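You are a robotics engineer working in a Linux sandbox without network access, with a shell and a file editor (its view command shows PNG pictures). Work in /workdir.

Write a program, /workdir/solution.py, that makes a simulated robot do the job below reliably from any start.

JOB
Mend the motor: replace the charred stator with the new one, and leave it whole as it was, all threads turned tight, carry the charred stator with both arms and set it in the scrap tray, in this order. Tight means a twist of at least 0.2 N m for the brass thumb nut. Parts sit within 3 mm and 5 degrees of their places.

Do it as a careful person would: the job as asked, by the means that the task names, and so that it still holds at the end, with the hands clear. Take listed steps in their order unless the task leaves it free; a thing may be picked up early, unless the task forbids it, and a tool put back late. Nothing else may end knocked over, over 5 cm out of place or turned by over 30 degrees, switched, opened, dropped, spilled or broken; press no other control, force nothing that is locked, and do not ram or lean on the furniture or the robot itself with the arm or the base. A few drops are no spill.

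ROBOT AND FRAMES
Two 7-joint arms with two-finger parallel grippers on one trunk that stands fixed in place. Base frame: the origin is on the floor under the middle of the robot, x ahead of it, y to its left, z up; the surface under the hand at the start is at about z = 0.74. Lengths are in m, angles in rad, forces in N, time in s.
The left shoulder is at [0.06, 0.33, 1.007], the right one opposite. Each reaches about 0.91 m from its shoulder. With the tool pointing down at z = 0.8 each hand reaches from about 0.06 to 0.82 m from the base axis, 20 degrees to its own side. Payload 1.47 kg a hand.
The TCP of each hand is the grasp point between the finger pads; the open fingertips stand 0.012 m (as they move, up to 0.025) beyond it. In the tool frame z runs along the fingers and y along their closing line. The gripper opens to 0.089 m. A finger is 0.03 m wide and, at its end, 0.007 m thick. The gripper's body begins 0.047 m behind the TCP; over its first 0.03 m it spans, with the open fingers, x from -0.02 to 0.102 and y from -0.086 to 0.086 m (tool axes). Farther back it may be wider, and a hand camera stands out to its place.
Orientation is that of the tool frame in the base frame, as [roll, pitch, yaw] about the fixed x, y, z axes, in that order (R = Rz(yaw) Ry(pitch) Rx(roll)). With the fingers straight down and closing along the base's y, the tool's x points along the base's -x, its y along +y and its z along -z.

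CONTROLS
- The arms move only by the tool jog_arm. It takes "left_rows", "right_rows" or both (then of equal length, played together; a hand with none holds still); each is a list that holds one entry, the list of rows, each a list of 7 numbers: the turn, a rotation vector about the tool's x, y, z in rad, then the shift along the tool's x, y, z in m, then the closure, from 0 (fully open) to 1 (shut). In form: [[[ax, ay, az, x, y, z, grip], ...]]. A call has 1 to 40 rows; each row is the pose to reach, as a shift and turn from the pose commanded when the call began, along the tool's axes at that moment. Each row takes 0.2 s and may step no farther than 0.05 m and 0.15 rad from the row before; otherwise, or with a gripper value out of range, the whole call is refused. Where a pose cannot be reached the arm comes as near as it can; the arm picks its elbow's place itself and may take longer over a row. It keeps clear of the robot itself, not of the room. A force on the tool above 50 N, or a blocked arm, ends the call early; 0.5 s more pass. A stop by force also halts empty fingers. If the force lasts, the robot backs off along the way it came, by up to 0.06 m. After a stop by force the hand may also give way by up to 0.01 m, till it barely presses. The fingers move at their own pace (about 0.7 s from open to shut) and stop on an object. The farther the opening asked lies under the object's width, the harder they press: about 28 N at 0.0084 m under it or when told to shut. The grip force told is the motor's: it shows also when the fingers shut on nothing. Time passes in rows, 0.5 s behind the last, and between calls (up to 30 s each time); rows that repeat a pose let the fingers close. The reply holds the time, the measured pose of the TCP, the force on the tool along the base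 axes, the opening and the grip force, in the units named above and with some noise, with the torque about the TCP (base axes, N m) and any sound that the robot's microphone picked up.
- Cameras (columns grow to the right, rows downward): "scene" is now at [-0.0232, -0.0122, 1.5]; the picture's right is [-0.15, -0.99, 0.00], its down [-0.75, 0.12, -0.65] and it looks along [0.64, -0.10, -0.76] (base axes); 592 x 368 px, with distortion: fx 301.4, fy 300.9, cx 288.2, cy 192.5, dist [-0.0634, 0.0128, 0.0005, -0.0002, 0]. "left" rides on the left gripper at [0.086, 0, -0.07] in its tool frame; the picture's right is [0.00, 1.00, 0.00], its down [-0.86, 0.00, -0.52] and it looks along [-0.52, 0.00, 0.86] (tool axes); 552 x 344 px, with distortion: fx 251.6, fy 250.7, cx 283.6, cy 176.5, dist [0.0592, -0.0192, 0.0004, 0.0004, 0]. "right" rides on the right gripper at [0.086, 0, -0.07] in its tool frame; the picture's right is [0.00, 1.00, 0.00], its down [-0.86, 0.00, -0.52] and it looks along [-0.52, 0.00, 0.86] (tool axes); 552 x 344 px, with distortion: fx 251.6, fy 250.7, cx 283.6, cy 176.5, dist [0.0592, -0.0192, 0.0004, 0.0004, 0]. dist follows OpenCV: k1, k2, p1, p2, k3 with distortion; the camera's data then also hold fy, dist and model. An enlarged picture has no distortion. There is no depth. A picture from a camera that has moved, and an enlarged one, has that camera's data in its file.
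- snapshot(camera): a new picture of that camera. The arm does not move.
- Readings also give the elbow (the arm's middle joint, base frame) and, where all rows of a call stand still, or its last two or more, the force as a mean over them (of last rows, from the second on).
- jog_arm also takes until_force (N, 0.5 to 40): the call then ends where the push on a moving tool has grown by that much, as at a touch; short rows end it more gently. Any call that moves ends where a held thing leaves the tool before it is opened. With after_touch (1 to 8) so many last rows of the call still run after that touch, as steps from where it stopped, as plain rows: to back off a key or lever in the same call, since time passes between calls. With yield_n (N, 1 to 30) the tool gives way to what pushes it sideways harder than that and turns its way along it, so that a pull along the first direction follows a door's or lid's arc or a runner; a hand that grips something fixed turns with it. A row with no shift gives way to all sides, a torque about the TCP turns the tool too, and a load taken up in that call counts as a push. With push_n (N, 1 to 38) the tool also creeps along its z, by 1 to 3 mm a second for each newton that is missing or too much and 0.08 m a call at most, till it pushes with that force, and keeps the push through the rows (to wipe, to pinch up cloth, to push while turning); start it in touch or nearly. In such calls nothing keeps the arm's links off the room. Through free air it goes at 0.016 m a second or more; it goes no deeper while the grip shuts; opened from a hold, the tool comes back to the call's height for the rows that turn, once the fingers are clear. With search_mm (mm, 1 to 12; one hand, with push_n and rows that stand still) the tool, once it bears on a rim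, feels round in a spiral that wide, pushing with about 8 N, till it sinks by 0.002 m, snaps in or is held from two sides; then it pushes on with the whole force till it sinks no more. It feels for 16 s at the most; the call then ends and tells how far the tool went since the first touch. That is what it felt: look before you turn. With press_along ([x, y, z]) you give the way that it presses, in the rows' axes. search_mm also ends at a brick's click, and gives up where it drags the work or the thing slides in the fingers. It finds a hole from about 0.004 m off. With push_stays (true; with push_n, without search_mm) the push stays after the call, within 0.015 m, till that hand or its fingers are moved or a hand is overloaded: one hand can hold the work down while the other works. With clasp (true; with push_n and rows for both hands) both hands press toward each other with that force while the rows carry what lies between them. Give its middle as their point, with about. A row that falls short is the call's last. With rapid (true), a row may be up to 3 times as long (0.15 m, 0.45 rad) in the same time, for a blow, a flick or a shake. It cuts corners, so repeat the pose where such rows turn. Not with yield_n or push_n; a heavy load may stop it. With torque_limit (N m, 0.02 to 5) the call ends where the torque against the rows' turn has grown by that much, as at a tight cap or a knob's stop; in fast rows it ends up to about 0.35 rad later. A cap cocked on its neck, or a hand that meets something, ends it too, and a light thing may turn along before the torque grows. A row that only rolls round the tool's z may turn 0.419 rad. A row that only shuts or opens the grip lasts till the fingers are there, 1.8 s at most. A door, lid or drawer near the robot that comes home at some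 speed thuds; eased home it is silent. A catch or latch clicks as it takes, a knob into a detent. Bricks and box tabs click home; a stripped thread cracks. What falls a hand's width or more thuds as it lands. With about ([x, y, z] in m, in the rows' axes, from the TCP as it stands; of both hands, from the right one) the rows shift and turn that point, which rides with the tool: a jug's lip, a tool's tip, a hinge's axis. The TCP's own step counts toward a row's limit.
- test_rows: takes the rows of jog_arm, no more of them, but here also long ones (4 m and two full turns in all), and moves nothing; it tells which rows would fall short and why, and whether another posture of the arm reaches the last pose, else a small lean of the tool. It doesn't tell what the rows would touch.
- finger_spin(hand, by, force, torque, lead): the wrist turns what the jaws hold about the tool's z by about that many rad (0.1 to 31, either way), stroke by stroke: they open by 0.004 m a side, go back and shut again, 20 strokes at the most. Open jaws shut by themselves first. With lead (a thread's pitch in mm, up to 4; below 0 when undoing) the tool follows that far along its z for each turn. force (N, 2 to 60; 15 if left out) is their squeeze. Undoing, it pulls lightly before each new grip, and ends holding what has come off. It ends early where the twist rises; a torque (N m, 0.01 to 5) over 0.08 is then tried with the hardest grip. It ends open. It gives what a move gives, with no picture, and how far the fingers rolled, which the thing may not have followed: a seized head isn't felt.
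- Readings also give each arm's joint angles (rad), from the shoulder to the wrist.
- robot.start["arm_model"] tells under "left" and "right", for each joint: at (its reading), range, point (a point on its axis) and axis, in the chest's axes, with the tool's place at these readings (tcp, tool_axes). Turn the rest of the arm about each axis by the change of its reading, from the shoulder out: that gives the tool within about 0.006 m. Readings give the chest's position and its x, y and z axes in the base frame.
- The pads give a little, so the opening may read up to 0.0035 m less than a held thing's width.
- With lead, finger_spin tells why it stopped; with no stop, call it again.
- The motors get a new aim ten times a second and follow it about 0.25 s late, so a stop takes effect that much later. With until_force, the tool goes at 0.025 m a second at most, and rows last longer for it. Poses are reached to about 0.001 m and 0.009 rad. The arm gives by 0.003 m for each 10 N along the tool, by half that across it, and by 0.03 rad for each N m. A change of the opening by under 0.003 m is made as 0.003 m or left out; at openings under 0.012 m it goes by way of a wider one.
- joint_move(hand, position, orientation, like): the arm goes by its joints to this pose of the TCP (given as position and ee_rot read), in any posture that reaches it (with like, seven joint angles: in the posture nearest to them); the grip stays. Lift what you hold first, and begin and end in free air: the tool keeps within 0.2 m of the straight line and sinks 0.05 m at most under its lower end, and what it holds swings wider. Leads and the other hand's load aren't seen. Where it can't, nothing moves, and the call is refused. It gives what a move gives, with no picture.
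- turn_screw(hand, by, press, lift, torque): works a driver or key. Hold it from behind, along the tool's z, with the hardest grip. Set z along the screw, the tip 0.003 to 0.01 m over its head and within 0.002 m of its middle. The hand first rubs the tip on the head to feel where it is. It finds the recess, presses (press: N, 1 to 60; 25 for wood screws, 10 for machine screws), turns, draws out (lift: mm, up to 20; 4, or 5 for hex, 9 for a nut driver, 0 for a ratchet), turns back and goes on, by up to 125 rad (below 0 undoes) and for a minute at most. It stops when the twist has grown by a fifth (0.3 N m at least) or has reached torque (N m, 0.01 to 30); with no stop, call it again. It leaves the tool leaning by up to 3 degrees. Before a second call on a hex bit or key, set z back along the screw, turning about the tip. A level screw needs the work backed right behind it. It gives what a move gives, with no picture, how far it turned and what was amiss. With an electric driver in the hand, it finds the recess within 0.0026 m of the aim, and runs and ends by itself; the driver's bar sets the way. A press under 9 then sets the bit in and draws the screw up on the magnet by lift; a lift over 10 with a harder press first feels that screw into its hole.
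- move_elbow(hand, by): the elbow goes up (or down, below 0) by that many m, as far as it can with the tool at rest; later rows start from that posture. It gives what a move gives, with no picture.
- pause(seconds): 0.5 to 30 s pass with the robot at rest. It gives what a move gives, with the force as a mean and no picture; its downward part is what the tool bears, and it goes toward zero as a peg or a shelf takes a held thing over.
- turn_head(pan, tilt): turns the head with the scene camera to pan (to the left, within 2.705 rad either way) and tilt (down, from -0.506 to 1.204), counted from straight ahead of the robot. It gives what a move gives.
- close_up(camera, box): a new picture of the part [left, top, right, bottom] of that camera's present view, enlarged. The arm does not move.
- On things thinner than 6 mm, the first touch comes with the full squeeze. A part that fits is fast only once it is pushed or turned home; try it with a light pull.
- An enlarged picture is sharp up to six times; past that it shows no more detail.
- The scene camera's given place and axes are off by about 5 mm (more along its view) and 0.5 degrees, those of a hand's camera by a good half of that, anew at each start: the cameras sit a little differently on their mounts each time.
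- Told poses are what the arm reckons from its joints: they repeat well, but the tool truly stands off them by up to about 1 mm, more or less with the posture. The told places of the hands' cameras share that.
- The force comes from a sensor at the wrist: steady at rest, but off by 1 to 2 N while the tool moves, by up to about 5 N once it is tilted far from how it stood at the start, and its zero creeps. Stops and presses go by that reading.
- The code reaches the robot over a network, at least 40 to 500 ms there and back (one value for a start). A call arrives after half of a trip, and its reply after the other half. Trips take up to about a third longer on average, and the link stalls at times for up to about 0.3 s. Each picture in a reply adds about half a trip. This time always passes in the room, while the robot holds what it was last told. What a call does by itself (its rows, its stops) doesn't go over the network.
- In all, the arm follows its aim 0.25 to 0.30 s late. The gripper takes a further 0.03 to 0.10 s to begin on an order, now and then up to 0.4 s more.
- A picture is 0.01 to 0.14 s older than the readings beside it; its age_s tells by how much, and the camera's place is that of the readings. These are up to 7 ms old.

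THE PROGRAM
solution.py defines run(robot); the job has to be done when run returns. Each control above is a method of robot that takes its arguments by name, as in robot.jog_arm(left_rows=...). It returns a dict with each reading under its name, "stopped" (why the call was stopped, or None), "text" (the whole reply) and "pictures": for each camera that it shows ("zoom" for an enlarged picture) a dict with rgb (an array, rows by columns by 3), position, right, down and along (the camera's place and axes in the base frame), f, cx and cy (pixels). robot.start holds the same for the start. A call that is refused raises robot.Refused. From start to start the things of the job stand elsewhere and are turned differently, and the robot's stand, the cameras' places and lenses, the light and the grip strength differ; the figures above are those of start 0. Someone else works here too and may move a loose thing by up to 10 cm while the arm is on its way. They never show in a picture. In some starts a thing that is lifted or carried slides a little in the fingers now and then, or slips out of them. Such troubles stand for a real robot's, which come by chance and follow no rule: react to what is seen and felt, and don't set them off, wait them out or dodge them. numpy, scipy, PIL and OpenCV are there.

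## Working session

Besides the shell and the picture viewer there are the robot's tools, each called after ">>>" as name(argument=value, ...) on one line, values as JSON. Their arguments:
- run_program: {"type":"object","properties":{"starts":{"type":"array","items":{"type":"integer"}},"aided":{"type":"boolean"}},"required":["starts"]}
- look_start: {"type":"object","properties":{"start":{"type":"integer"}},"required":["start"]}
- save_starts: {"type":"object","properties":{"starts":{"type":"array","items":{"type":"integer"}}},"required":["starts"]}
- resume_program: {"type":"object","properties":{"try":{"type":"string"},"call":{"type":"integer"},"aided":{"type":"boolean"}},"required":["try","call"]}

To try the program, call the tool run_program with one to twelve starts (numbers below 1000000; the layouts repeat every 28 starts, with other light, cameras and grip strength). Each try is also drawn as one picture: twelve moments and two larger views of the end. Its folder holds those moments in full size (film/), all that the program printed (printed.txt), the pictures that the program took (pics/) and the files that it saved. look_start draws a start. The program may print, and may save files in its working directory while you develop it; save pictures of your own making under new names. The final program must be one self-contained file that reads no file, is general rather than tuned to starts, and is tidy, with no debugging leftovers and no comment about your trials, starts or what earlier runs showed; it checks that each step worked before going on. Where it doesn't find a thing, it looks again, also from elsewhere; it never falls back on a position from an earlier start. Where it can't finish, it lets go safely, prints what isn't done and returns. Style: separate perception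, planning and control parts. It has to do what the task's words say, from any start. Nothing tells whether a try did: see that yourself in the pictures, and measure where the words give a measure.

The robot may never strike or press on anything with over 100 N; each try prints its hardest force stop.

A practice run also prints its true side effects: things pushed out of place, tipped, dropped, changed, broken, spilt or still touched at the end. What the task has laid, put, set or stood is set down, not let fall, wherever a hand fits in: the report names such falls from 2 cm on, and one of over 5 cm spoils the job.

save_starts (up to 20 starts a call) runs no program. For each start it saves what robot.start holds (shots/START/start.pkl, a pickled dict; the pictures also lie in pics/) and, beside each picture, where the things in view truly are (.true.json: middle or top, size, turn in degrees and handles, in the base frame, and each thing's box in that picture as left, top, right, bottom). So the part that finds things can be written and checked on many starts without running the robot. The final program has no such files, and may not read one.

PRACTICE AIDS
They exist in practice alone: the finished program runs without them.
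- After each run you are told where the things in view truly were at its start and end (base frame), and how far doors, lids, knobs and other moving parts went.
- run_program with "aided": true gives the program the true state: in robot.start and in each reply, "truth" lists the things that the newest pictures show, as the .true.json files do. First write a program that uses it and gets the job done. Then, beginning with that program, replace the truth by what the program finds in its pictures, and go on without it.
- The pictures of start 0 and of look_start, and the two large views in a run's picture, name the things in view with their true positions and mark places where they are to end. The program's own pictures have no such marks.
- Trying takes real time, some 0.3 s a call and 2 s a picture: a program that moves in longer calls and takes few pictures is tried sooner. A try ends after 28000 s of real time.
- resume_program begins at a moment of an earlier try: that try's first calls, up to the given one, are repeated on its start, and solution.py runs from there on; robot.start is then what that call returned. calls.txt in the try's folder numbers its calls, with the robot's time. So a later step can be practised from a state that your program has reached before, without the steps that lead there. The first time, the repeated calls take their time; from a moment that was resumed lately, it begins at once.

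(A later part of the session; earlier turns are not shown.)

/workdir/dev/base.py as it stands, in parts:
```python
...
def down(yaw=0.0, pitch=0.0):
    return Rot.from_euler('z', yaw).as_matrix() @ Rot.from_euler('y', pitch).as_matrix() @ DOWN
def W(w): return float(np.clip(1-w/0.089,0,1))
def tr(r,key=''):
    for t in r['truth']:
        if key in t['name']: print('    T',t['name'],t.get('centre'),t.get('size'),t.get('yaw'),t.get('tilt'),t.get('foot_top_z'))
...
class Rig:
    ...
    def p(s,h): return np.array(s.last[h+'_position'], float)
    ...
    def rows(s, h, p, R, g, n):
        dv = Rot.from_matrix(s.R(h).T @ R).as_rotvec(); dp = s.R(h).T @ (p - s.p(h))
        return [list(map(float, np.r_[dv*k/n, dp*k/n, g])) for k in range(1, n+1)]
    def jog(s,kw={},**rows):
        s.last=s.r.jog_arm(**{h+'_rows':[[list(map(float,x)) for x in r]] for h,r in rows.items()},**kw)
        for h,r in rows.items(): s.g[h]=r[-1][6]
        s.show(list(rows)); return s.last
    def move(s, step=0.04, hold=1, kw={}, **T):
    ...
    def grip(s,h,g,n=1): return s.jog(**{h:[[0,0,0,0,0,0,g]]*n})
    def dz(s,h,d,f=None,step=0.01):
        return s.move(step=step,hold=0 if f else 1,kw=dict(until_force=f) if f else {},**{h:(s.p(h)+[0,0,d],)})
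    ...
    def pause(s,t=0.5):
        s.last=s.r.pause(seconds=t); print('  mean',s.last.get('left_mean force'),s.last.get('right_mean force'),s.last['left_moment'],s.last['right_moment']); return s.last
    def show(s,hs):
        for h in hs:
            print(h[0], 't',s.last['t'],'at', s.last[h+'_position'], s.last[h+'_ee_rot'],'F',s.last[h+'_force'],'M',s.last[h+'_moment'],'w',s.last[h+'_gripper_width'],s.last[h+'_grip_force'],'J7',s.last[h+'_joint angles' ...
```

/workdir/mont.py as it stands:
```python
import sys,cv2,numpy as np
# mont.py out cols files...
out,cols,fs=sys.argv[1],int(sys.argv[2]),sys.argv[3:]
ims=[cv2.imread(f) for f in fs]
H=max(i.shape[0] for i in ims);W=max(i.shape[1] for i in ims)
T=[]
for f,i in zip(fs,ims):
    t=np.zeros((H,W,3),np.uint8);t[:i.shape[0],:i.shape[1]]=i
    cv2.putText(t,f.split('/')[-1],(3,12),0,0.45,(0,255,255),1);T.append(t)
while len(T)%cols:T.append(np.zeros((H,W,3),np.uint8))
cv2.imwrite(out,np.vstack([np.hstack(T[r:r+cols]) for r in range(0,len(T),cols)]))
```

View /workdir/runs/006_start0/film.png

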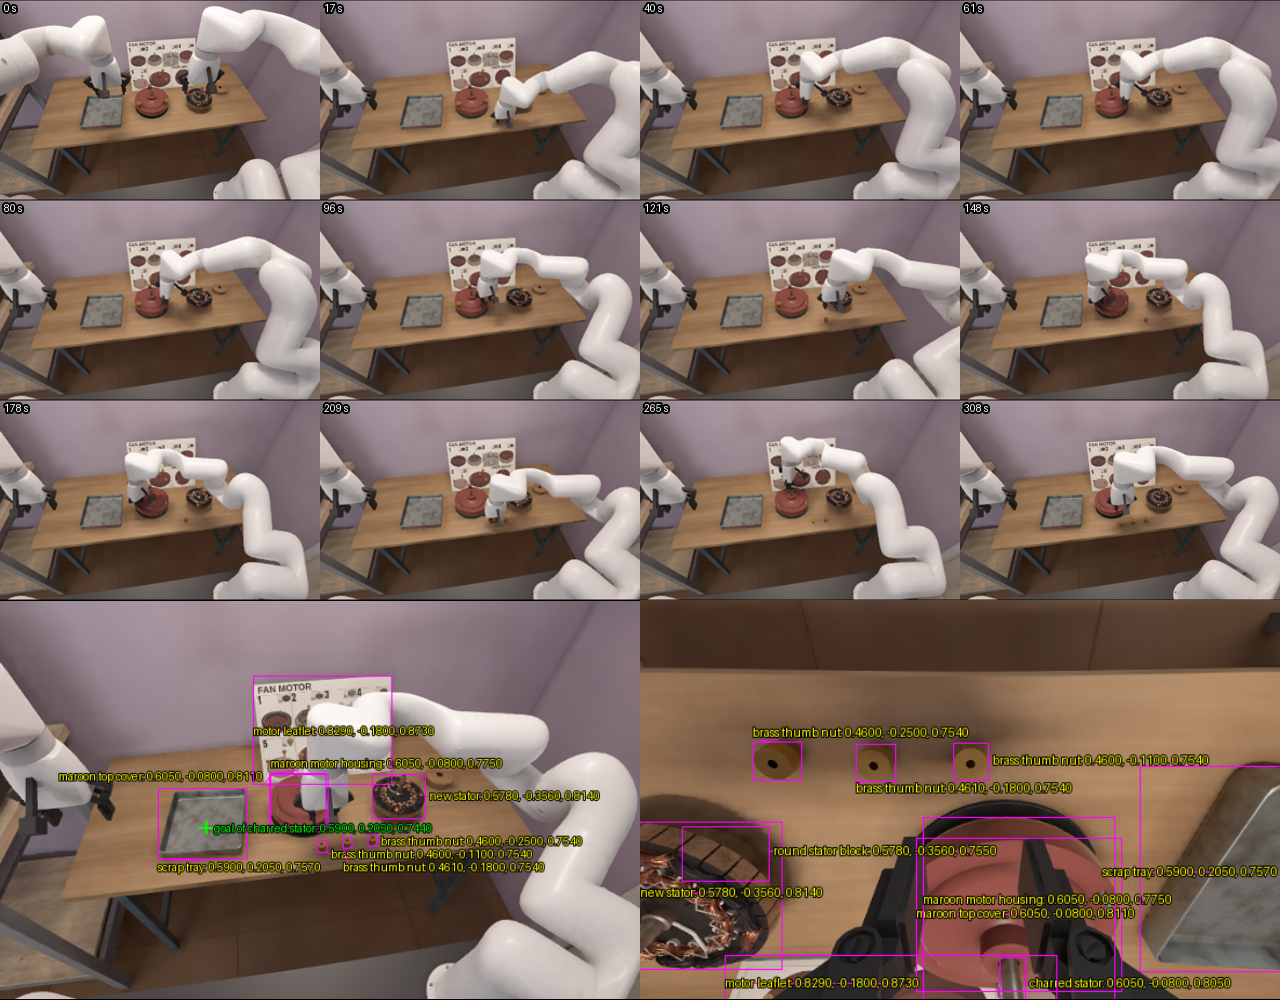

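```bash
cd /workdir; cat > dev/e5.py <<'E'
def look(g,h,box=None):
    r=g.r.snapshot(camera=h)
    if box: g.r.close_up(camera=h,box=box)
    return r
def run(robot):
    g=Rig(robot); m=(0.605,-0.08)
    g.move(right=([0.45,-0.40,1.0],down(),0))
    h='left'
    g.move(left=([0.55,0.0,1.0],down(0.0),0))
    g.move(left=([*m,0.92],down(),W(0.07)))
    look(g,h)
    g.move(left=([*m,0.84],down()))
    g.move(left=([*m,0.84],down()))
    look(g,h)
    g.pause()
    g.grip(h,1)
    g.dz(h,0.02,15,0.002)
    g.pause()
    g.dz(h,0.08,step=0.02)
    g.pause()
    tr(look(g,h))
    g.move(left=([0.56,0.25,0.98],down()))
    tr(robot.snapshot(camera='scene'))
    robot.close_up(camera='scene',box=[235,150,335,220])
    robot.close_up(camera='scene',box=[255,155,310,195])
    h='right'
    g.move(right=([0.58,-0.08,0.97],down(),0))
    tr(look(g,h,[150,30,420,210]))
    g.move(right=([0.60,-0.08,0.90],down(0,-0.6),0))
    look(g,h,[180,30,390,170])
    g.move(right=([*m,0.92],down(),0))
    look(g,h,[180,60,390,200])
E
cat dev/base.py dev/e5.py > solution.py
```

```text
(no output)
```

>>> resume_program(try="006_start0", call=143, aided=true)

```text
start 0: the program ran to its end; ended at 346 s after 27 calls; force stops 1, the hardest at 50 N; side effects: mr lid is still touched; picture: runs/007_start0/film.png
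truly, at the start (base frame, m): new stator middle [0.578, -0.356, 0.814], turned -82.0 degrees; maroon top cover middle [0.605, -0.08, 0.811], turned -90.0 degrees; brass thumb nut middle [0.693, -0.08, 0.811], turned -90.0 degrees; brass thumb nut middle [0.561, -0.004, 0.811], turned -90.0 degrees; brass thumb nut middle [0.561, -0.156, 0.811], turned -90.0 degrees; charred stator middle [0.605, -0.08, 0.805], turned -90.0 degrees; scrap top [0.59, 0.205, 0.744], turned -94.0 degrees; scrap tray middle [0.59, 0.205, 0.757], turned -94.0 degrees; maroon motor housing middle [0.605, -0.08, 0.775], turned -90.0 degrees; round stator block middle [0.578, -0.356, 0.755], turned -82.0 degrees
truly, at the end (base frame, m): new stator middle [0.578, -0.356, 0.814], turned -82.0 degrees; top ball bearing middle [0.605, -0.08, 0.804], turned -90.0 degrees; maroon top cover middle [0.56, 0.25, 0.952], turned -90.0 degrees; brass thumb nut middle [0.46, -0.11, 0.754], turned -63.0 degrees; brass thumb nut middle [0.461, -0.18, 0.754], turned -86.0 degrees; brass thumb nut middle [0.46, -0.25, 0.754], turned -60.0 degrees; charred stator middle [0.605, -0.08, 0.805], turned -90.0 degrees; scrap top [0.59, 0.205, 0.744], turned -94.0 degrees; maroon motor housing middle [0.605, -0.08, 0.775], turned -90.0 degrees; scrap tray middle [0.59, 0.205, 0.757], turned -94.0 degrees; motor leaflet middle [0.829, -0.18, 0.873], turned -90.0 degrees; round stator block middle [0.578, -0.356, 0.755], turned -82.0 degrees
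06, 0.2498, 0.9811] [-3.141, 0.0, 3.142] F [0.3, -0.1, -2.9] M [0.02, 0.04, -0.01] w 0.0448 27.7 J7 -2.988  
    T new stator [0.578, -0.356, 0.814] [0.152, 0.152, 0.12] -82.0 0 [0.754, 0.874]
    T top ball bearing [0.605, -0.08, 0.804] [0.035, 0.035, 0.011] -90.0 0 [0.799, 0.81]
    T maroon top cover [0.561, 0.25, 0.952] [0.196, 0.196, 0.036] -90.0 0 [0.934, 0.97]
    T brass thumb nut [0.46, -0.11, 0.754] [0.025, 0.024, 0.028] -63.0 0 [0.74, 0.768]
    T brass thumb nut [0.461, -0.18, 0.754] [0.025, 0.024, 0.028] -86.0 0 [0.74, 0.768]
    T brass thumb nut [0.46, -0.25, 0.754] [0.025, 0.024, 0.028] -60.0 0 [0.74, 0.768]
    T charred stator [0.605, -0.08, 0.805] [0.152, 0.152, 0.12] -90.0 0 [0.745, 0.865]
    T scrap None [0.214, 0.214] -94.0 None None
    T scrap tray [0.59, 0.205, 0.757] [0.22, 0.22, 0.035] -94.0 0 [0.74, 0.775]
    T round stator block [0.578, -0.356, 0.755] [0.09, 0.086, 0.03] -82.0 0 [0.74, 0.77]
    T round stator block [0.669, -0.533, 0.755] [0.09, 0.086, 0.03] -105.0 0 [0.74, 0.77]
    T maroon motor housing [0.605, -0.08, 0.775] [0.196, 0.196, 0.071] -90.0 0 [0.74, 0.811]
r t 338.1 at [0.5799, -0.0798, 0.9697] [-3.138, 0.002, 3.138] F [0.6, 0.3, -0.3] M [-0.02, 0.1, 0.01] w 0.0887 0.1 J7 -2.093  
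    T new stator [0.578, -0.356, 0.814] [0.152, 0.152, 0.12] -82.0 0 [0.754, 0.874]
    T top ball bearing [0.605, -0.08, 0.804] [0.035, 0.035, 0.011] -90.0 0 [0.799, 0.81]
    T maroon top cover [0.561, 0.249, 0.952] [0.196, 0.196, 0.036] -90.0 0 [0.934, 0.97]
    T brass thumb nut [0.46, -0.11, 0.754] [0.025, 0.024, 0.028] -63.0 0 [0.74, 0.768]
    T brass thumb nut [0.461, -0.18, 0.754] [0.025, 0.024, 0.028] -86.0 0 [0.74, 0.768]
    T brass thumb nut [0.46, -0.25, 0.754] [0.025, 0.024, 0.028] -60.0 0 [0.74, 0.768]
    T charred stator [0.605, -0.08, 0.805] [0.152, 0.152, 0.12] -90.0 0 [0.745, 0.865]
    T scrap None [0.214, 0.214] -94.0 None None
    T maroon motor housing [0.605, -0.08, 0.775] [0.196, 0.196, 0.071] -90.0 0 [0.74, 0.811]
    T scrap tray [0.59, 0.205, 0.757] [0.22, 0.22, 0.035] -94.0 0 [0.74, 0.775]
    T motor leaflet [0.829, -0.18, 0.873] [0.42, 0.193, 0.265] -90.0 0 [0.74, 1.005]
    T round stator block [0.578, -0.356, 0.755] [0.09, 0.086, 0.03] -82.0 0 [0.74, 0.77]
r t 341.2 at [0.6, -0.08, 0.8996] [3.137, 0.594, -3.14] F [1.0, 0.2, -0.4] M [0.0, 0.08, -0.03] w 0.0887 0.0 J7 -1.689  
r t 344.4 at [0.6043, -0.0796, 0.9209] [3.14, 0.004, -3.14] F [0.1, 0.2, -0.7] M [-0.02, 0.03, -0.01] w 0.0887 0.1 J7 -2.124
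```

```bash
cd /workdir; P=$(ls -d runs/* | tail -1); echo $P; cat $P/printed.txt | cut -c1-170 | head -90; ls $P/pics; tail -3 $P/calls.txt
```

```text
runs/007_start0
r t 310.2 at [0.4484, -0.3999, 1.0007] [3.141, 0.001, 3.138] F [0.0, 0.1, -0.2] M [-0.01, 0.03, -0.01] w 0.0887 0.1 J7 -2.416  
l t 313.3 at [0.55, -0.0, 0.9993] [-3.141, -0.002, 3.142] F [0.2, 0.3, 0.5] M [-0.04, 0.02, 0.0] w 0.0887 0.0 J7 -2.545  
l t 315.4 at [0.605, -0.0801, 0.9203] [-3.141, 0.0, 3.142] F [-0.4, -0.1, 0.4] M [0.02, -0.07, 0.0] w 0.07 0.1 J7 -2.485  
l t 317.7 at [0.605, -0.0794, 0.8399] [-3.141, 0.0, 3.142] F [0.2, -0.5, 0.8] M [0.07, 0.03, -0.01] w 0.07 0.2 J7 -2.478  
l t 319.0 at [0.6047, -0.0806, 0.8401] [-3.141, 0.0, 3.142] F [0.2, -0.3, 0.4] M [0.04, 0.01, 0.0] w 0.07 0.0 J7 -2.477  
  mean [0.05, -0.42, 0.44] [0.26, 0.23, -0.25] [0.1, 0.01, 0.0] [-0.02, 0.05, 0.0]
l t 322.4 at [0.6054, -0.0804, 0.8402] [-3.141, 0.0, 3.142] F [-0.5, 0.4, 0.4] M [-0.27, -0.09, -0.02] w 0.0448 27.7 J7 -2.477  
l t 325.5 at [0.6052, -0.0804, 0.8598] [-3.141, 0.0, 3.142] F [0.1, -0.1, -2.9] M [0.01, 0.0, -0.01] w 0.0448 27.9 J7 -2.494  
  mean [0.08, -0.09, -2.68] [0.06, 0.17, -0.28] [0.03, 0.03, -0.01] [-0.01, 0.01, 0.01]
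l t 328.7 at [0.6052, -0.08, 0.94] [-3.141, 0.0, 3.142] F [-0.2, -0.3, -2.7] M [0.05, -0.04, 0.0] w 0.0448 28.1 J7 -2.491  
  mean [-0.24, -0.19, -3.21] [0.0, 0.23, -0.3] [0.01, -0.03, -0.01] [-0.02, 0.0, 0.01]
    T new stator [0.578, -0.356, 0.814] [0.152, 0.152, 0.12] -82.0 0 [0.754, 0.874]
    T maroon top cover [0.605, -0.08, 0.91] [0.196, 0.196, 0.036] -90.0 0 [0.892, 0.929]
    T brass thumb nut [0.46, -0.11, 0.754] [0.025, 0.024, 0.028] -63.0 0 [0.74, 0.768]
    T brass thumb nut [0.461, -0.18, 0.754] [0.025, 0.024, 0.028] -86.0 0 [0.74, 0.768]
    T brass thumb nut [0.46, -0.25, 0.754] [0.025, 0.024, 0.028] -60.0 0 [0.74, 0.768]
    T charred stator [0.605, -0.08, 0.805] [0.152, 0.152, 0.12] -90.0 0 [0.745, 0.865]
    T scrap None [0.214, 0.214] -94.0 None None
    T maroon motor housing [0.605, -0.08, 0.775] [0.196, 0.196, 0.071] -90.0 0 [0.74, 0.811]
    T motor leaflet [0.829, -0.18, 0.873] [0.42, 0.193, 0.265] -90.0 0 [0.74, 1.005]
    T round stator block [0.578, -0.356, 0.755] [0.09, 0.086, 0.03] -82.0 0 [0.74, 0.77]
    T scrap tray [0.59, 0.205, 0.757] [0.22, 0.22, 0.035] -94.0 0 [0.74, 0.775]
    T round stator block [0.669, -0.533, 0.755] [0.09, 0.086, 0.03] -105.0 0 [0.74, 0.77]
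l t 333.7 at [0.5606, 0.2498, 0.9811] [-3.141, 0.0, 3.142] F [0.3, -0.1, -2.9] M [0.02, 0.04, -0.01] w 0.0448 27.7 J7 -2.988  
    T new stator [0.578, -0.356, 0.814] [0.152, 0.152, 0.12] -82.0 0 [0.754, 0.874]
    T top ball bearing [0.605, -0.08, 0.804] [0.035, 0.035, 0.011] -90.0 0 [0.799, 0.81]
    T maroon top cover [0.561, 0.25, 0.952] [0.196, 0.196, 0.036] -90.0 0 [0.934, 0.97]
    T brass thumb nut [0.46, -0.11, 0.754] [0.025, 0.024, 0.028] -63.0 0 [0.74, 0.768]
    T brass thumb nut [0.461, -0.18, 0.754] [0.025, 0.024, 0.028] -86.0 0 [0.74, 0.768]
    T brass thumb nut [0.46, -0.25, 0.754] [0.025, 0.024, 0.028] -60.0 0 [0.74, 0.768]
    T charred stator [0.605, -0.08, 0.805] [0.152, 0.152, 0.12] -90.0 0 [0.745, 0.865]
    T scrap None [0.214, 0.214] -94.0 None None
    T scrap tray [0.59, 0.205, 0.757] [0.22, 0.22, 0.035] -94.0 0 [0.74, 0.775]
    T round stator block [0.578, -0.356, 0.755] [0.09, 0.086, 0.03] -82.0 0 [0.74, 0.77]
    T round stator block [0.669, -0.533, 0.755] [0.09, 0.086, 0.03] -105.0 0 [0.74, 0.77]
    T maroon motor housing [0.605, -0.08, 0.775] [0.196, 0.196, 0.071] -90.0 0 [0.74, 0.811]
r t 338.1 at [0.5799, -0.0798, 0.9697] [-3.138, 0.002, 3.138] F [0.6, 0.3, -0.3] M [-0.02, 0.1, 0.01] w 0.0887 0.1 J7 -2.093  
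    T new stator [0.578, -0.356, 0.814] [0.152, 0.152, 0.12] -82.0 0 [0.754, 0.874]
    T top ball bearing [0.605, -0.08, 0.804] [0.035, 0.035, 0.011] -90.0 0 [0.799, 0.81]
    T maroon top cover [0.561, 0.249, 0.952] [0.196, 0.196, 0.036] -90.0 0 [0.934, 0.97]
    T brass thumb nut [0.46, -0.11, 0.754] [0.025, 0.024, 0.028] -63.0 0 [0.74, 0.768]
    T brass thumb nut [0.461, -0.18, 0.754] [0.025, 0.024, 0.028] -86.0 0 [0.74, 0.768]
    T brass thumb nut [0.46, -0.25, 0.754] [0.025, 0.024, 0.028] -60.0 0 [0.74, 0.768]
    T charred stator [0.605, -0.08, 0.805] [0.152, 0.152, 0.12] -90.0 0 [0.745, 0.865]
    T scrap None [0.214, 0.214] -94.0 None None
    T maroon motor housing [0.605, -0.08, 0.775] [0.196, 0.196, 0.071] -90.0 0 [0.74, 0.811]
    T scrap tray [0.59, 0.205, 0.757] [0.22, 0.22, 0.035] -94.0 0 [0.74, 0.775]
    T motor leaflet [0.829, -0.18, 0.873] [0.42, 0.193, 0.265] -90.0 0 [0.74, 1.005]
    T round stator block [0.578, -0.356, 0.755] [0.09, 0.086, 0.03] -82.0 0 [0.74, 0.77]
r t 341.2 at [0.6, -0.08, 0.8996] [3.137, 0.594, -3.14] F [1.0, 0.2, -0.4] M [0.0, 0.08, -0.03] w 0.0887 0.0 J7 -1.689  
r t 344.4 at [0.6043, -0.0796, 0.9209] [3.14, 0.004, -3.14] F [0.1, 0.2, -0.7] M [-0.02, 0.03, -0.01] w 0.0887 0.1 J7 -2.124  
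179_right.json
179_right.png
184_left.json
184_left.png
187_left.json
187_left.png
195_left.json
195_left.png
197_scene.json
197_scene.png
198_zoom.json
198_zoom.png
199_zoom.json
199_zoom.png
201_right.json
201_right.png
202_zoom.json
202_zoom.png
204_right.json
204_right.png
205_zoom.json
205_zoom.png
207_right.json
207_right.png
208_zoom.json
208_zoom.png
168 344.4 s jog_arm
169 344.7 s snapshot
170 345.3 s close_up
```

```bash
cd /workdir; P=runs/007_start0/pics; python3 mont.py pics/a.png 3 $P/187_left.png $P/195_left.png $P/198_zoom.png $P/199_zoom.png $P/20[1-8]*.png $P/184_left.png $P/179_right.png
```

```text
(no output)
```

View /workdir/pics/a.png

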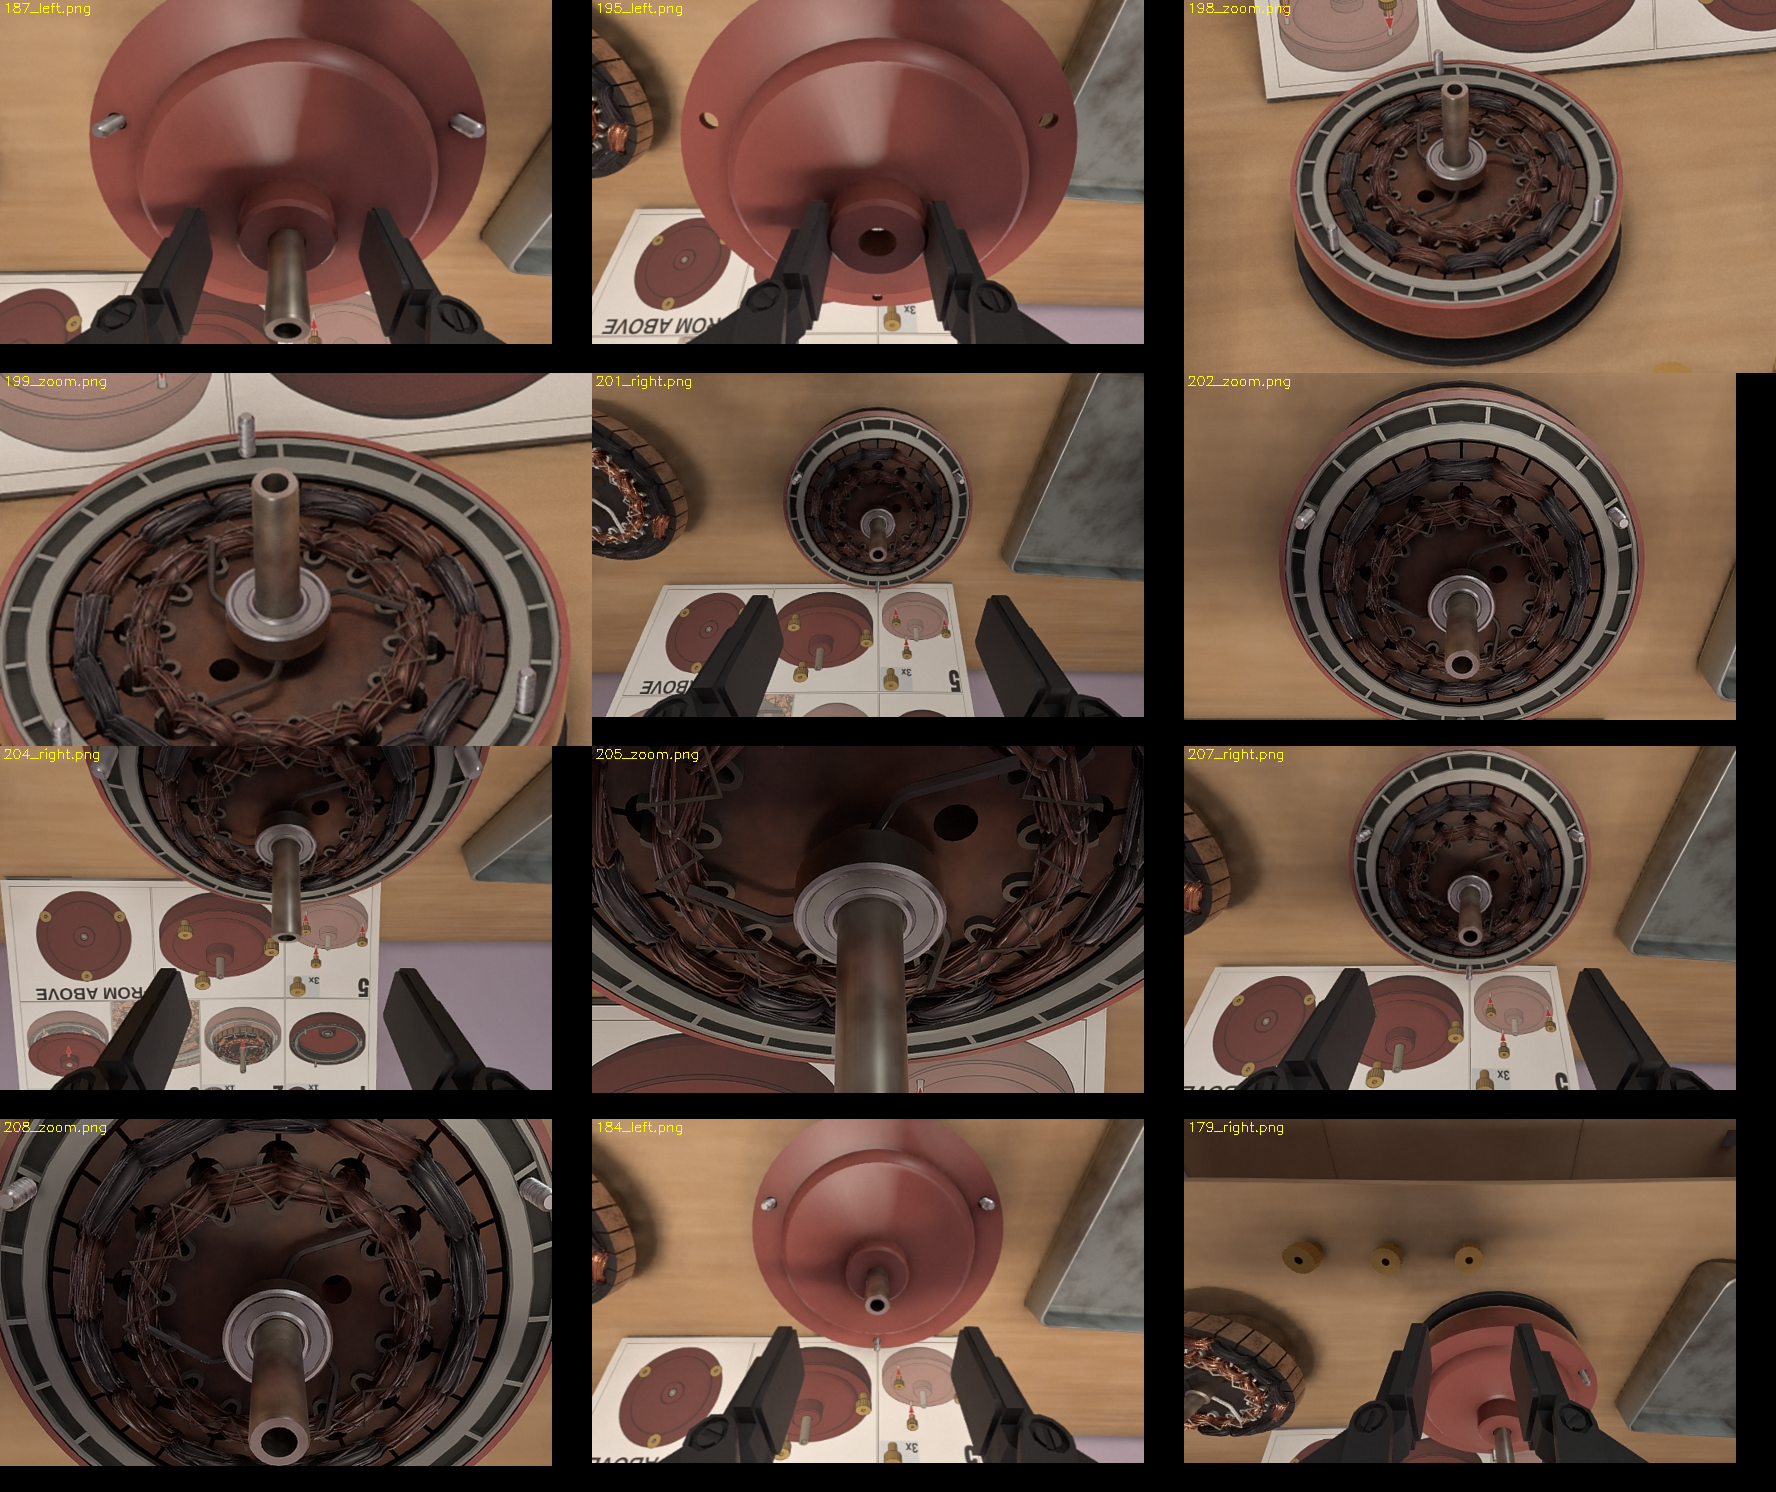

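```bash
cd /workdir; cat >> dev/base.py <<'E'
def look(g,h,box=None):
    r=g.r.snapshot(camera=h)
    if box: g.r.close_up(camera=h,box=box)
    return r
E
cat > dev/e6.py <<'E'
def run(robot):
    g=Rig(robot); m=(0.605,-0.08); h='right'
    g.move(right=([*m,0.825],down(),W(0.055)))
    g.move(right=([*m,0.825],down()))
    look(g,h)
    g.grip(h,1)
    g.dz(h,0.02,15,0.002)
    g.dz(h,0.07,step=0.02)
    g.pause()
    tr(look(g,h,[200,130,370,260]),'bearing')
    g.move(right=([0.46,-0.40,0.91],down()))
    g.move(right=([0.46,-0.40,0.772],down()))
    g.dz(h,-0.012,2,0.001)
    g.grip(h,W(0.05))
    g.dz(h,0.15,step=0.03)
    tr(look(g,h),'bearing')
    g.move(right=([*m,0.92],down(),W(0.04)))
    g.move(right=([*m,0.855],down()))
    g.move(right=([*m,0.855],down()))
    g.pause()
    g.grip(h,1)
    g.dz(h,0.03,25,0.002)
    g.pause()
    g.dz(h,0.07,step=0.02)
    g.pause()
    tr(look(g,h),'charred')
    g.move(right=([0.48,0.02,0.955],down()))
    robot.close_up(camera='scene',box=[180,130,330,230])
    g.move(right=([0.48,0.02,0.86],down()),step=0.02)
    g.dz(h,-0.02,8,0.001)
    g.dz(h,-0.002)
    g.pause()
    g.grip(h,W(0.04))
    g.dz(h,0.08,step=0.02)
    tr(look(g,h),'charred')
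    g.move(right=([0.58,-0.08,0.95],down(),0))
    look(g,h,[170,40,400,200])
    n=(0.578,-0.356)
    g.move(right=([*n,0.93],down(),W(0.04)))
    g.move(right=([*n,0.864],down()))
    g.move(right=([*n,0.864],down()))
    g.grip(h,1)
    g.dz(h,0.03,25,0.002)
    g.dz(h,0.06,step=0.02)
    g.pause()
    tr(look(g,h),'new')
    g.move(right=([*m,0.95],down()))
    g.move(right=([*m,0.915],down()))
    g.move(right=([*m,0.915],down()))
    tr(look(g,h),'new')
    g.dz(h,-0.07,6,0.002)
    g.pause()
    tr(look(g,h),'new')
E
cat dev/base.py dev/e6.py > solution.py
```

```text
(no output)
```

>>> resume_program(try="007_start0", call=168, aided=true)

```text
start 0: the program ran to its end; ended at 435 s after 52 calls; force stops 0; side effects: mr new is still touched; mr lid is still touched; mr burnt was carried with one hand; picture: runs/008_start0/film.png
truly, at the start (base frame, m): new stator middle [0.578, -0.356, 0.814], turned -82.0 degrees; maroon top cover middle [0.605, -0.08, 0.811], turned -90.0 degrees; brass thumb nut middle [0.693, -0.08, 0.811], turned -90.0 degrees; brass thumb nut middle [0.561, -0.004, 0.811], turned -90.0 degrees; brass thumb nut middle [0.561, -0.156, 0.811], turned -90.0 degrees; charred stator middle [0.605, -0.08, 0.805], turned -90.0 degrees; scrap top [0.59, 0.205, 0.744], turned -94.0 degrees; scrap tray middle [0.59, 0.205, 0.757], turned -94.0 degrees; maroon motor housing middle [0.605, -0.08, 0.775], turned -90.0 degrees; round stator block middle [0.578, -0.356, 0.755], turned -82.0 degrees
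truly, at the end (base frame, m): new stator middle [0.606, -0.081, 0.826], turned -79.0 degrees; top ball bearing middle [0.459, -0.399, 0.745], turned -90.0 degrees; maroon top cover middle [0.561, 0.25, 0.952], turned -90.0 degrees; brass thumb nut middle [0.46, -0.11, 0.754], turned -63.0 degrees; brass thumb nut middle [0.461, -0.18, 0.754], turned -86.0 degrees; brass thumb nut middle [0.46, -0.25, 0.754], turned -60.0 degrees; charred stator middle [0.476, 0.025, 0.808], turned -101.0 degrees; scrap top [0.59, 0.205, 0.744], turned -94.0 degrees; maroon motor housing middle [0.607, -0.081, 0.775], turned -89.0 degrees; scrap tray middle [0.59, 0.205, 0.757], turned -94.0 degrees; motor leaflet middle [0.829, -0.18, 0.873], turned -90.0 degrees; round stator block middle [0.578, -0.356, 0.755], turned -82.0 degrees
95.0 at [0.4742, 0.0298, 0.8757] [-3.112, 0.023, -3.131] F [-1.3, 1.3, -2.9] M [-0.74, -0.19, -0.05] w 0.0148 27.9 J7 -1.749  
  mean [-0.01, -0.09, -2.77] [-1.55, 1.62, -2.49] [0.03, 0.02, -0.01] [-0.72, -0.21, -0.04]
r t 399.8 at [0.4725, 0.0274, 0.8744] [-3.133, 0.019, -3.131] F [0.0, 0.2, -0.9] M [-0.03, 0.01, 0.01] w 0.0396 0.2 J7 -1.749  
r t 401.7 at [0.4749, 0.0285, 0.9489] [-3.136, 0.012, -3.131] F [0.1, 0.2, -0.7] M [-0.03, 0.02, 0.0] w 0.0396 0.2 J7 -1.801  
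    T charred stator [0.476, 0.025, 0.808] [0.152, 0.152, 0.12] -101.0 25 [0.711, 0.906]
r t 404.3 at [0.5808, -0.0806, 0.9504] [-3.14, 0.002, 3.14] F [0.0, 0.1, -0.9] M [-0.01, 0.01, 0.0] w 0.0887 0.1 J7 -2.089  
r t 408.7 at [0.5788, -0.3546, 0.9293] [3.138, 0.004, 3.141] F [0.0, -0.1, -0.2] M [0.02, 0.01, 0.0] w 0.04 0.1 J7 -2.464  
r t 410.2 at [0.5772, -0.3562, 0.8651] [-3.138, -0.004, 3.14] F [0.1, 0.0, -0.4] M [0.01, 0.03, 0.0] w 0.04 0.0 J7 -2.442  
r t 411.7 at [0.5782, -0.3564, 0.8638] [-3.138, -0.004, -3.142] F [0.0, 0.3, -0.9] M [-0.04, 0.02, 0.0] w 0.04 0.0 J7 -2.443  
r t 413.2 at [0.5781, -0.3566, 0.8637] [3.136, -0.002, 3.14] F [-0.3, 0.0, -0.6] M [0.02, -0.01, -0.07] w 0.0148 28.3 J7 -2.445  
r t 418.1 at [0.5778, -0.3569, 0.8938] [3.14, -0.002, -3.136] F [0.1, 0.0, -17.4] M [0.0, 0.0, -0.01] w 0.0148 27.5 J7 -2.461  
r t 419.8 at [0.5778, -0.3564, 0.9538] [3.14, -0.002, -3.136] F [0.4, -0.3, -17.5] M [0.07, 0.06, 0.0] w 0.0148 27.9 J7 -2.482  
  mean [0.05, -0.12, -3.17] [0.45, -0.31, -17.55] [0.02, -0.02, -0.01] [0.06, 0.06, 0.0]
    T new stator [0.577, -0.356, 0.903] [0.152, 0.152, 0.12] -79.0 0 [0.843, 0.963]
r t 424.3 at [0.606, -0.0793, 0.95] [-3.138, -0.002, 3.14] F [-0.1, 0.3, -17.5] M [-0.01, 0.01, -0.01] w 0.0148 28.1 J7 -2.143  
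r t 426.4 at [0.6049, -0.0803, 0.9137] [3.14, 0.002, 3.138] F [0.3, 0.0, -17.1] M [0.02, 0.04, 0.0] w 0.0148 28.5 J7 -2.117  
r t 427.7 at [0.6046, -0.0803, 0.916] [-3.141, 0.0, -3.138] F [0.1, -0.2, -17.1] M [0.04, 0.01, 0.01] w 0.0148 27.8 J7 -2.126  
    T new stator [0.604, -0.08, 0.861] [0.152, 0.152, 0.12] -79.0 1 [0.8, 0.922]
r t 433.3 at [0.6069, -0.0809, 0.8811] [-3.14, 0.007, 3.14] F [2.8, -0.5, -14.6] M [0.02, -0.08, 0.02] w 0.0148 28.2 J7 -2.105 stopped in row 21 (right hand): the force on the tool changed by as much as was asked; the commanded pose now  
  mean [0.19, -0.04, -2.77] [3.25, -0.62, -13.93] [0.01, 0.07, -0.01] [0.03, -0.05, 0.02]
    T new stator [0.606, -0.081, 0.826] [0.152, 0.152, 0.12] -79.0 2 [0.764, 0.889]
```

```bash
cd /workdir; P=$(ls -d runs/* | tail -1); echo $P; cat $P/printed.txt | cut -c1-150 | head -56; ls $P/pics | grep png; tail -3 $P/calls.txt
```

```text
runs/008_start0
r t 346.0 at [0.6051, -0.081, 0.8241] [-3.138, 0.0, -3.14] F [0.0, 0.2, -0.2] M [-0.02, 0.01, 0.0] w 0.0547 0.1 J7 -2.08  
r t 347.3 at [0.6057, -0.0799, 0.8257] [-3.138, 0.002, -3.142] F [0.2, 0.0, -0.5] M [0.01, 0.03, 0.0] w 0.0547 0.1 J7 -2.08  
r t 349.1 at [0.6056, -0.0798, 0.8256] [-3.138, 0.002, -3.142] F [0.1, 0.0, -0.3] M [0.03, 0.02, -0.01] w 0.0347 28.2 J7 -2.08  
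r t 352.2 at [0.6054, -0.0795, 0.8454] [-3.138, 0.0, -3.142] F [0.1, -0.1, -0.9] M [0.02, 0.0, 0.0] w 0.0347 28.0 J7 -2.087  
r t 354.2 at [0.605, -0.0803, 0.9157] [-3.138, 0.0, -3.14] F [0.0, -0.1, -1.0] M [0.02, 0.0, 0.0] w 0.0347 28.0 J7 -2.122  
  mean [-0.04, -0.12, -2.71] [-0.05, -0.05, -1.0] [0.03, 0.01, -0.01] [0.02, 0.0, -0.01]
    T top ball bearing [0.605, -0.08, 0.895] [0.035, 0.035, 0.011] -90.0 0 [0.889, 0.9]
r t 359.7 at [0.4592, -0.3999, 0.9088] [3.138, 0.002, 3.134] F [0.2, 0.2, -1.0] M [-0.02, 0.03, 0.01] w 0.0347 27.8 J7 -2.436  
r t 361.5 at [0.4595, -0.3994, 0.772] [3.138, 0.002, -3.14] F [0.3, -0.1, -1.1] M [0.03, 0.06, -0.01] w 0.0347 28.0 J7 -2.409  
r t 363.9 at [0.4597, -0.3995, 0.7666] [3.14, 0.002, -3.14] F [0.1, -0.2, -0.1] M [0.04, 0.01, 0.01] w 0.0347 27.8 J7 -2.409 stopped in row 8 (right h
r t 365.2 at [0.4597, -0.3995, 0.7666] [3.14, 0.002, -3.14] F [0.0, -0.1, -0.4] M [0.04, 0.01, 0.01] w 0.05 0.1 J7 -2.409  
r t 367.5 at [0.4601, -0.3988, 0.9166] [3.138, -0.004, -3.138] F [-0.3, 0.2, -0.6] M [-0.01, -0.04, 0.0] w 0.05 0.0 J7 -2.449  
    T top ball bearing [0.459, -0.399, 0.745] [0.035, 0.035, 0.011] -90.0 0 [0.74, 0.751]
r t 371.1 at [0.605, -0.0806, 0.9191] [-3.14, 0.0, -3.14] F [0.0, 0.1, -0.6] M [0.0, 0.0, 0.01] w 0.04 0.1 J7 -2.129  
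r t 372.7 at [0.6047, -0.0798, 0.8547] [-3.14, 0.0, -3.14] F [-0.1, 0.1, -0.4] M [0.01, -0.01, 0.01] w 0.04 0.0 J7 -2.098  
r t 374.1 at [0.6054, -0.0798, 0.8557] [-3.14, 0.0, -3.138] F [0.1, 0.1, -0.6] M [-0.01, 0.01, 0.0] w 0.04 0.1 J7 -2.101  
  mean [0.06, -0.41, -2.82] [0.05, 0.18, -0.49] [0.07, -0.01, -0.01] [-0.01, 0.03, 0.01]
r t 376.9 at [0.6054, -0.0799, 0.8556] [-3.14, 0.0, 3.138] F [-0.2, -0.2, -0.5] M [0.02, 0.02, -0.03] w 0.0148 27.4 J7 -2.096  
r t 381.7 at [0.6054, -0.08, 0.8847] [-3.138, -0.002, 3.138] F [0.2, 0.1, -17.5] M [-0.01, 0.02, 0.0] w 0.0148 27.6 J7 -2.108  
  mean [0.04, -0.43, -2.63] [0.03, 0.07, -17.53] [0.09, -0.01, -0.01] [-0.01, 0.0, 0.01]
r t 385.0 at [0.6055, -0.0802, 0.9559] [-3.138, -0.002, 3.138] F [-0.2, 0.2, -17.3] M [-0.02, -0.01, 0.01] w 0.0148 27.9 J7 -2.152  
  mean [0.03, -0.4, -2.66] [-0.09, 0.13, -17.38] [0.08, 0.01, -0.01] [-0.03, -0.01, 0.01]
    T charred stator [0.605, -0.08, 0.905] [0.152, 0.152, 0.12] -90.0 0 [0.845, 0.966]
r t 389.1 at [0.4794, 0.0197, 0.9545] [-3.142, 0.002, -3.14] F [-0.1, -0.2, -17.0] M [0.04, -0.04, 0.01] w 0.0148 27.7 J7 -1.806  
r t 391.7 at [0.4754, 0.0297, 0.8769] [-3.136, 0.019, -3.131] F [-6.6, 8.3, 6.4] M [-0.79, -0.24, -0.02] w 0.016 27.4 J7 -1.754  
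r t 393.8 at [0.4747, 0.0295, 0.8763] [-3.115, 0.019, -3.136] F [-0.9, -0.8, -6.6] M [-0.69, -0.12, -0.1] w 0.0148 27.9 J7 -1.749 stopped in row 6 (ri
r t 395.0 at [0.4742, 0.0298, 0.8757] [-3.112, 0.023, -3.131] F [-1.3, 1.3, -2.9] M [-0.74, -0.19, -0.05] w 0.0148 27.9 J7 -1.749  
  mean [-0.01, -0.09, -2.77] [-1.55, 1.62, -2.49] [0.03, 0.02, -0.01] [-0.72, -0.21, -0.04]
r t 399.8 at [0.4725, 0.0274, 0.8744] [-3.133, 0.019, -3.131] F [0.0, 0.2, -0.9] M [-0.03, 0.01, 0.01] w 0.0396 0.2 J7 -1.749  
r t 401.7 at [0.4749, 0.0285, 0.9489] [-3.136, 0.012, -3.131] F [0.1, 0.2, -0.7] M [-0.03, 0.02, 0.0] w 0.0396 0.2 J7 -1.801  
    T charred stator [0.476, 0.025, 0.808] [0.152, 0.152, 0.12] -101.0 25 [0.711, 0.906]
r t 404.3 at [0.5808, -0.0806, 0.9504] [-3.14, 0.002, 3.14] F [0.0, 0.1, -0.9] M [-0.01, 0.01, 0.0] w 0.0887 0.1 J7 -2.089  
r t 408.7 at [0.5788, -0.3546, 0.9293] [3.138, 0.004, 3.141] F [0.0, -0.1, -0.2] M [0.02, 0.01, 0.0] w 0.04 0.1 J7 -2.464  
r t 410.2 at [0.5772, -0.3562, 0.8651] [-3.138, -0.004, 3.14] F [0.1, 0.0, -0.4] M [0.01, 0.03, 0.0] w 0.04 0.0 J7 -2.442  
r t 411.7 at [0.5782, -0.3564, 0.8638] [-3.138, -0.004, -3.142] F [0.0, 0.3, -0.9] M [-0.04, 0.02, 0.0] w 0.04 0.0 J7 -2.443  
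r t 413.2 at [0.5781, -0.3566, 0.8637] [3.136, -0.002, 3.14] F [-0.3, 0.0, -0.6] M [0.02, -0.01, -0.07] w 0.0148 28.3 J7 -2.445  
r t 418.1 at [0.5778, -0.3569, 0.8938] [3.14, -0.002, -3.136] F [0.1, 0.0, -17.4] M [0.0, 0.0, -0.01] w 0.0148 27.5 J7 -2.461  
r t 419.8 at [0.5778, -0.3564, 0.9538] [3.14, -0.002, -3.136] F [0.4, -0.3, -17.5] M [0.07, 0.06, 0.0] w 0.0148 27.9 J7 -2.482  
  mean [0.05, -0.12, -3.17] [0.45, -0.31, -17.55] [0.02, -0.02, -0.01] [0.06, 0.06, 0.0]
    T new stator [0.577, -0.356, 0.903] [0.152, 0.152, 0.12] -79.0 0 [0.843, 0.963]
r t 424.3 at [0.606, -0.0793, 0.95] [-3.138, -0.002, 3.14] F [-0.1, 0.3, -17.5] M [-0.01, 0.01, -0.01] w 0.0148 28.1 J7 -2.143  
r t 426.4 at [0.6049, -0.0803, 0.9137] [3.14, 0.002, 3.138] F [0.3, 0.0, -17.1] M [0.02, 0.04, 0.0] w 0.0148 28.5 J7 -2.117  
r t 427.7 at [0.6046, -0.0803, 0.916] [-3.141, 0.0, -3.138] F [0.1, -0.2, -17.1] M [0.04, 0.01, 0.01] w 0.0148 27.8 J7 -2.126  
    T new stator [0.604, -0.08, 0.861] [0.152, 0.152, 0.12] -79.0 1 [0.8, 0.922]
r t 433.3 at [0.6069, -0.0809, 0.8811] [-3.14, 0.007, 3.14] F [2.8, -0.5, -14.6] M [0.02, -0.08, 0.02] w 0.0148 28.2 J7 -2.105 stopped in row 21 (righ
  mean [0.19, -0.04, -2.77] [3.25, -0.62, -13.93] [0.01, 0.07, -0.01] [0.03, -0.05, 0.02]
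    T new stator [0.606, -0.081, 0.826] [0.152, 0.152, 0.12] -79.0 2 [0.764, 0.889]
211_right.png
216_right.png
217_zoom.png
224_right.png
235_right.png
237_zoom.png
244_right.png
247_right.png
248_zoom.png
256_right.png
261_right.png
264_right.png
218 433.3 s jog_arm
219 434.6 s pause
220 435.0 s snapshot
```

```bash
cd /workdir; cat > dev/e7.py <<'E'
def pinch(c,z,psi,th,back=0.025):
    R=down(psi,-th); return np.array([c[0],c[1],z])-R[:,2]*back, R
def run(robot):
    g=Rig(robot); c=(0.548,-0.226); top=0.874
    psi=np.radians(90)
    pr,Rr=pinch(c,top-0.020,psi,np.radians(45)); pl,Rl=pinch(c,top-0.064,psi+np.pi,np.radians(30))
    print(pr,pl)
    g.move(left=([0.5,0.1,1.0],down(),W(0.04)),right=([0.5,-0.4,1.0],down(),W(0.04)))
    for h,p,R in(('right',pr,Rr),('left',pl,Rl)):
        q=p-R[:,2]*0.09+[0,0,0.04]
        try:
            g.last=robot.joint_move(hand=h,position=list(map(float,q)),orientation=list(map(float,Rot.from_matrix(R).as_euler('xyz'))))
            g.show([h]); print(g.last[h+'_joint angles'],g.last[h+'_elbow'])
        except robot.Refused as e: print(e)
    robot.snapshot(camera='scene')
    g.move(left=(pl-Rl[:,2]*0.05,Rl),right=(pr-Rr[:,2]*0.05,Rr))
    for d in (0.02,0.01,0.005,0,-0.004,-0.008):
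        t=robot.test_rows(left_rows=[g.rows('left',pl-Rl[:,2]*d,Rl,W(0.04),1)],right_rows=[g.rows('right',pr-Rr[:,2]*d,Rr,W(0.04),1)]); print(d,t['text'])
    g.move(left=(pl,Rl),step=0.01)
    g.move(right=(pr,Rr),step=0.01)
    g.move(left=(pl,Rl),right=(pr,Rr))
    look(g,'left');look(g,'right')
    robot.close_up(camera='scene',box=[300,120,460,240])
    g.jog(left=[[0,0,0,0,0,0,1]],right=[[0,0,0,0,0,0,1]])
    g.pause()
    u=np.array([0,0,0.07])
    g.move(left=(g.p('left')+u,),right=(g.p('right')+u,),step=0.007)
    g.pause()
    tr(look(g,'left'),'new');look(g,'right')
E
cat dev/base.py dev/e7.py > solution.py
```

```text
(no output)
```

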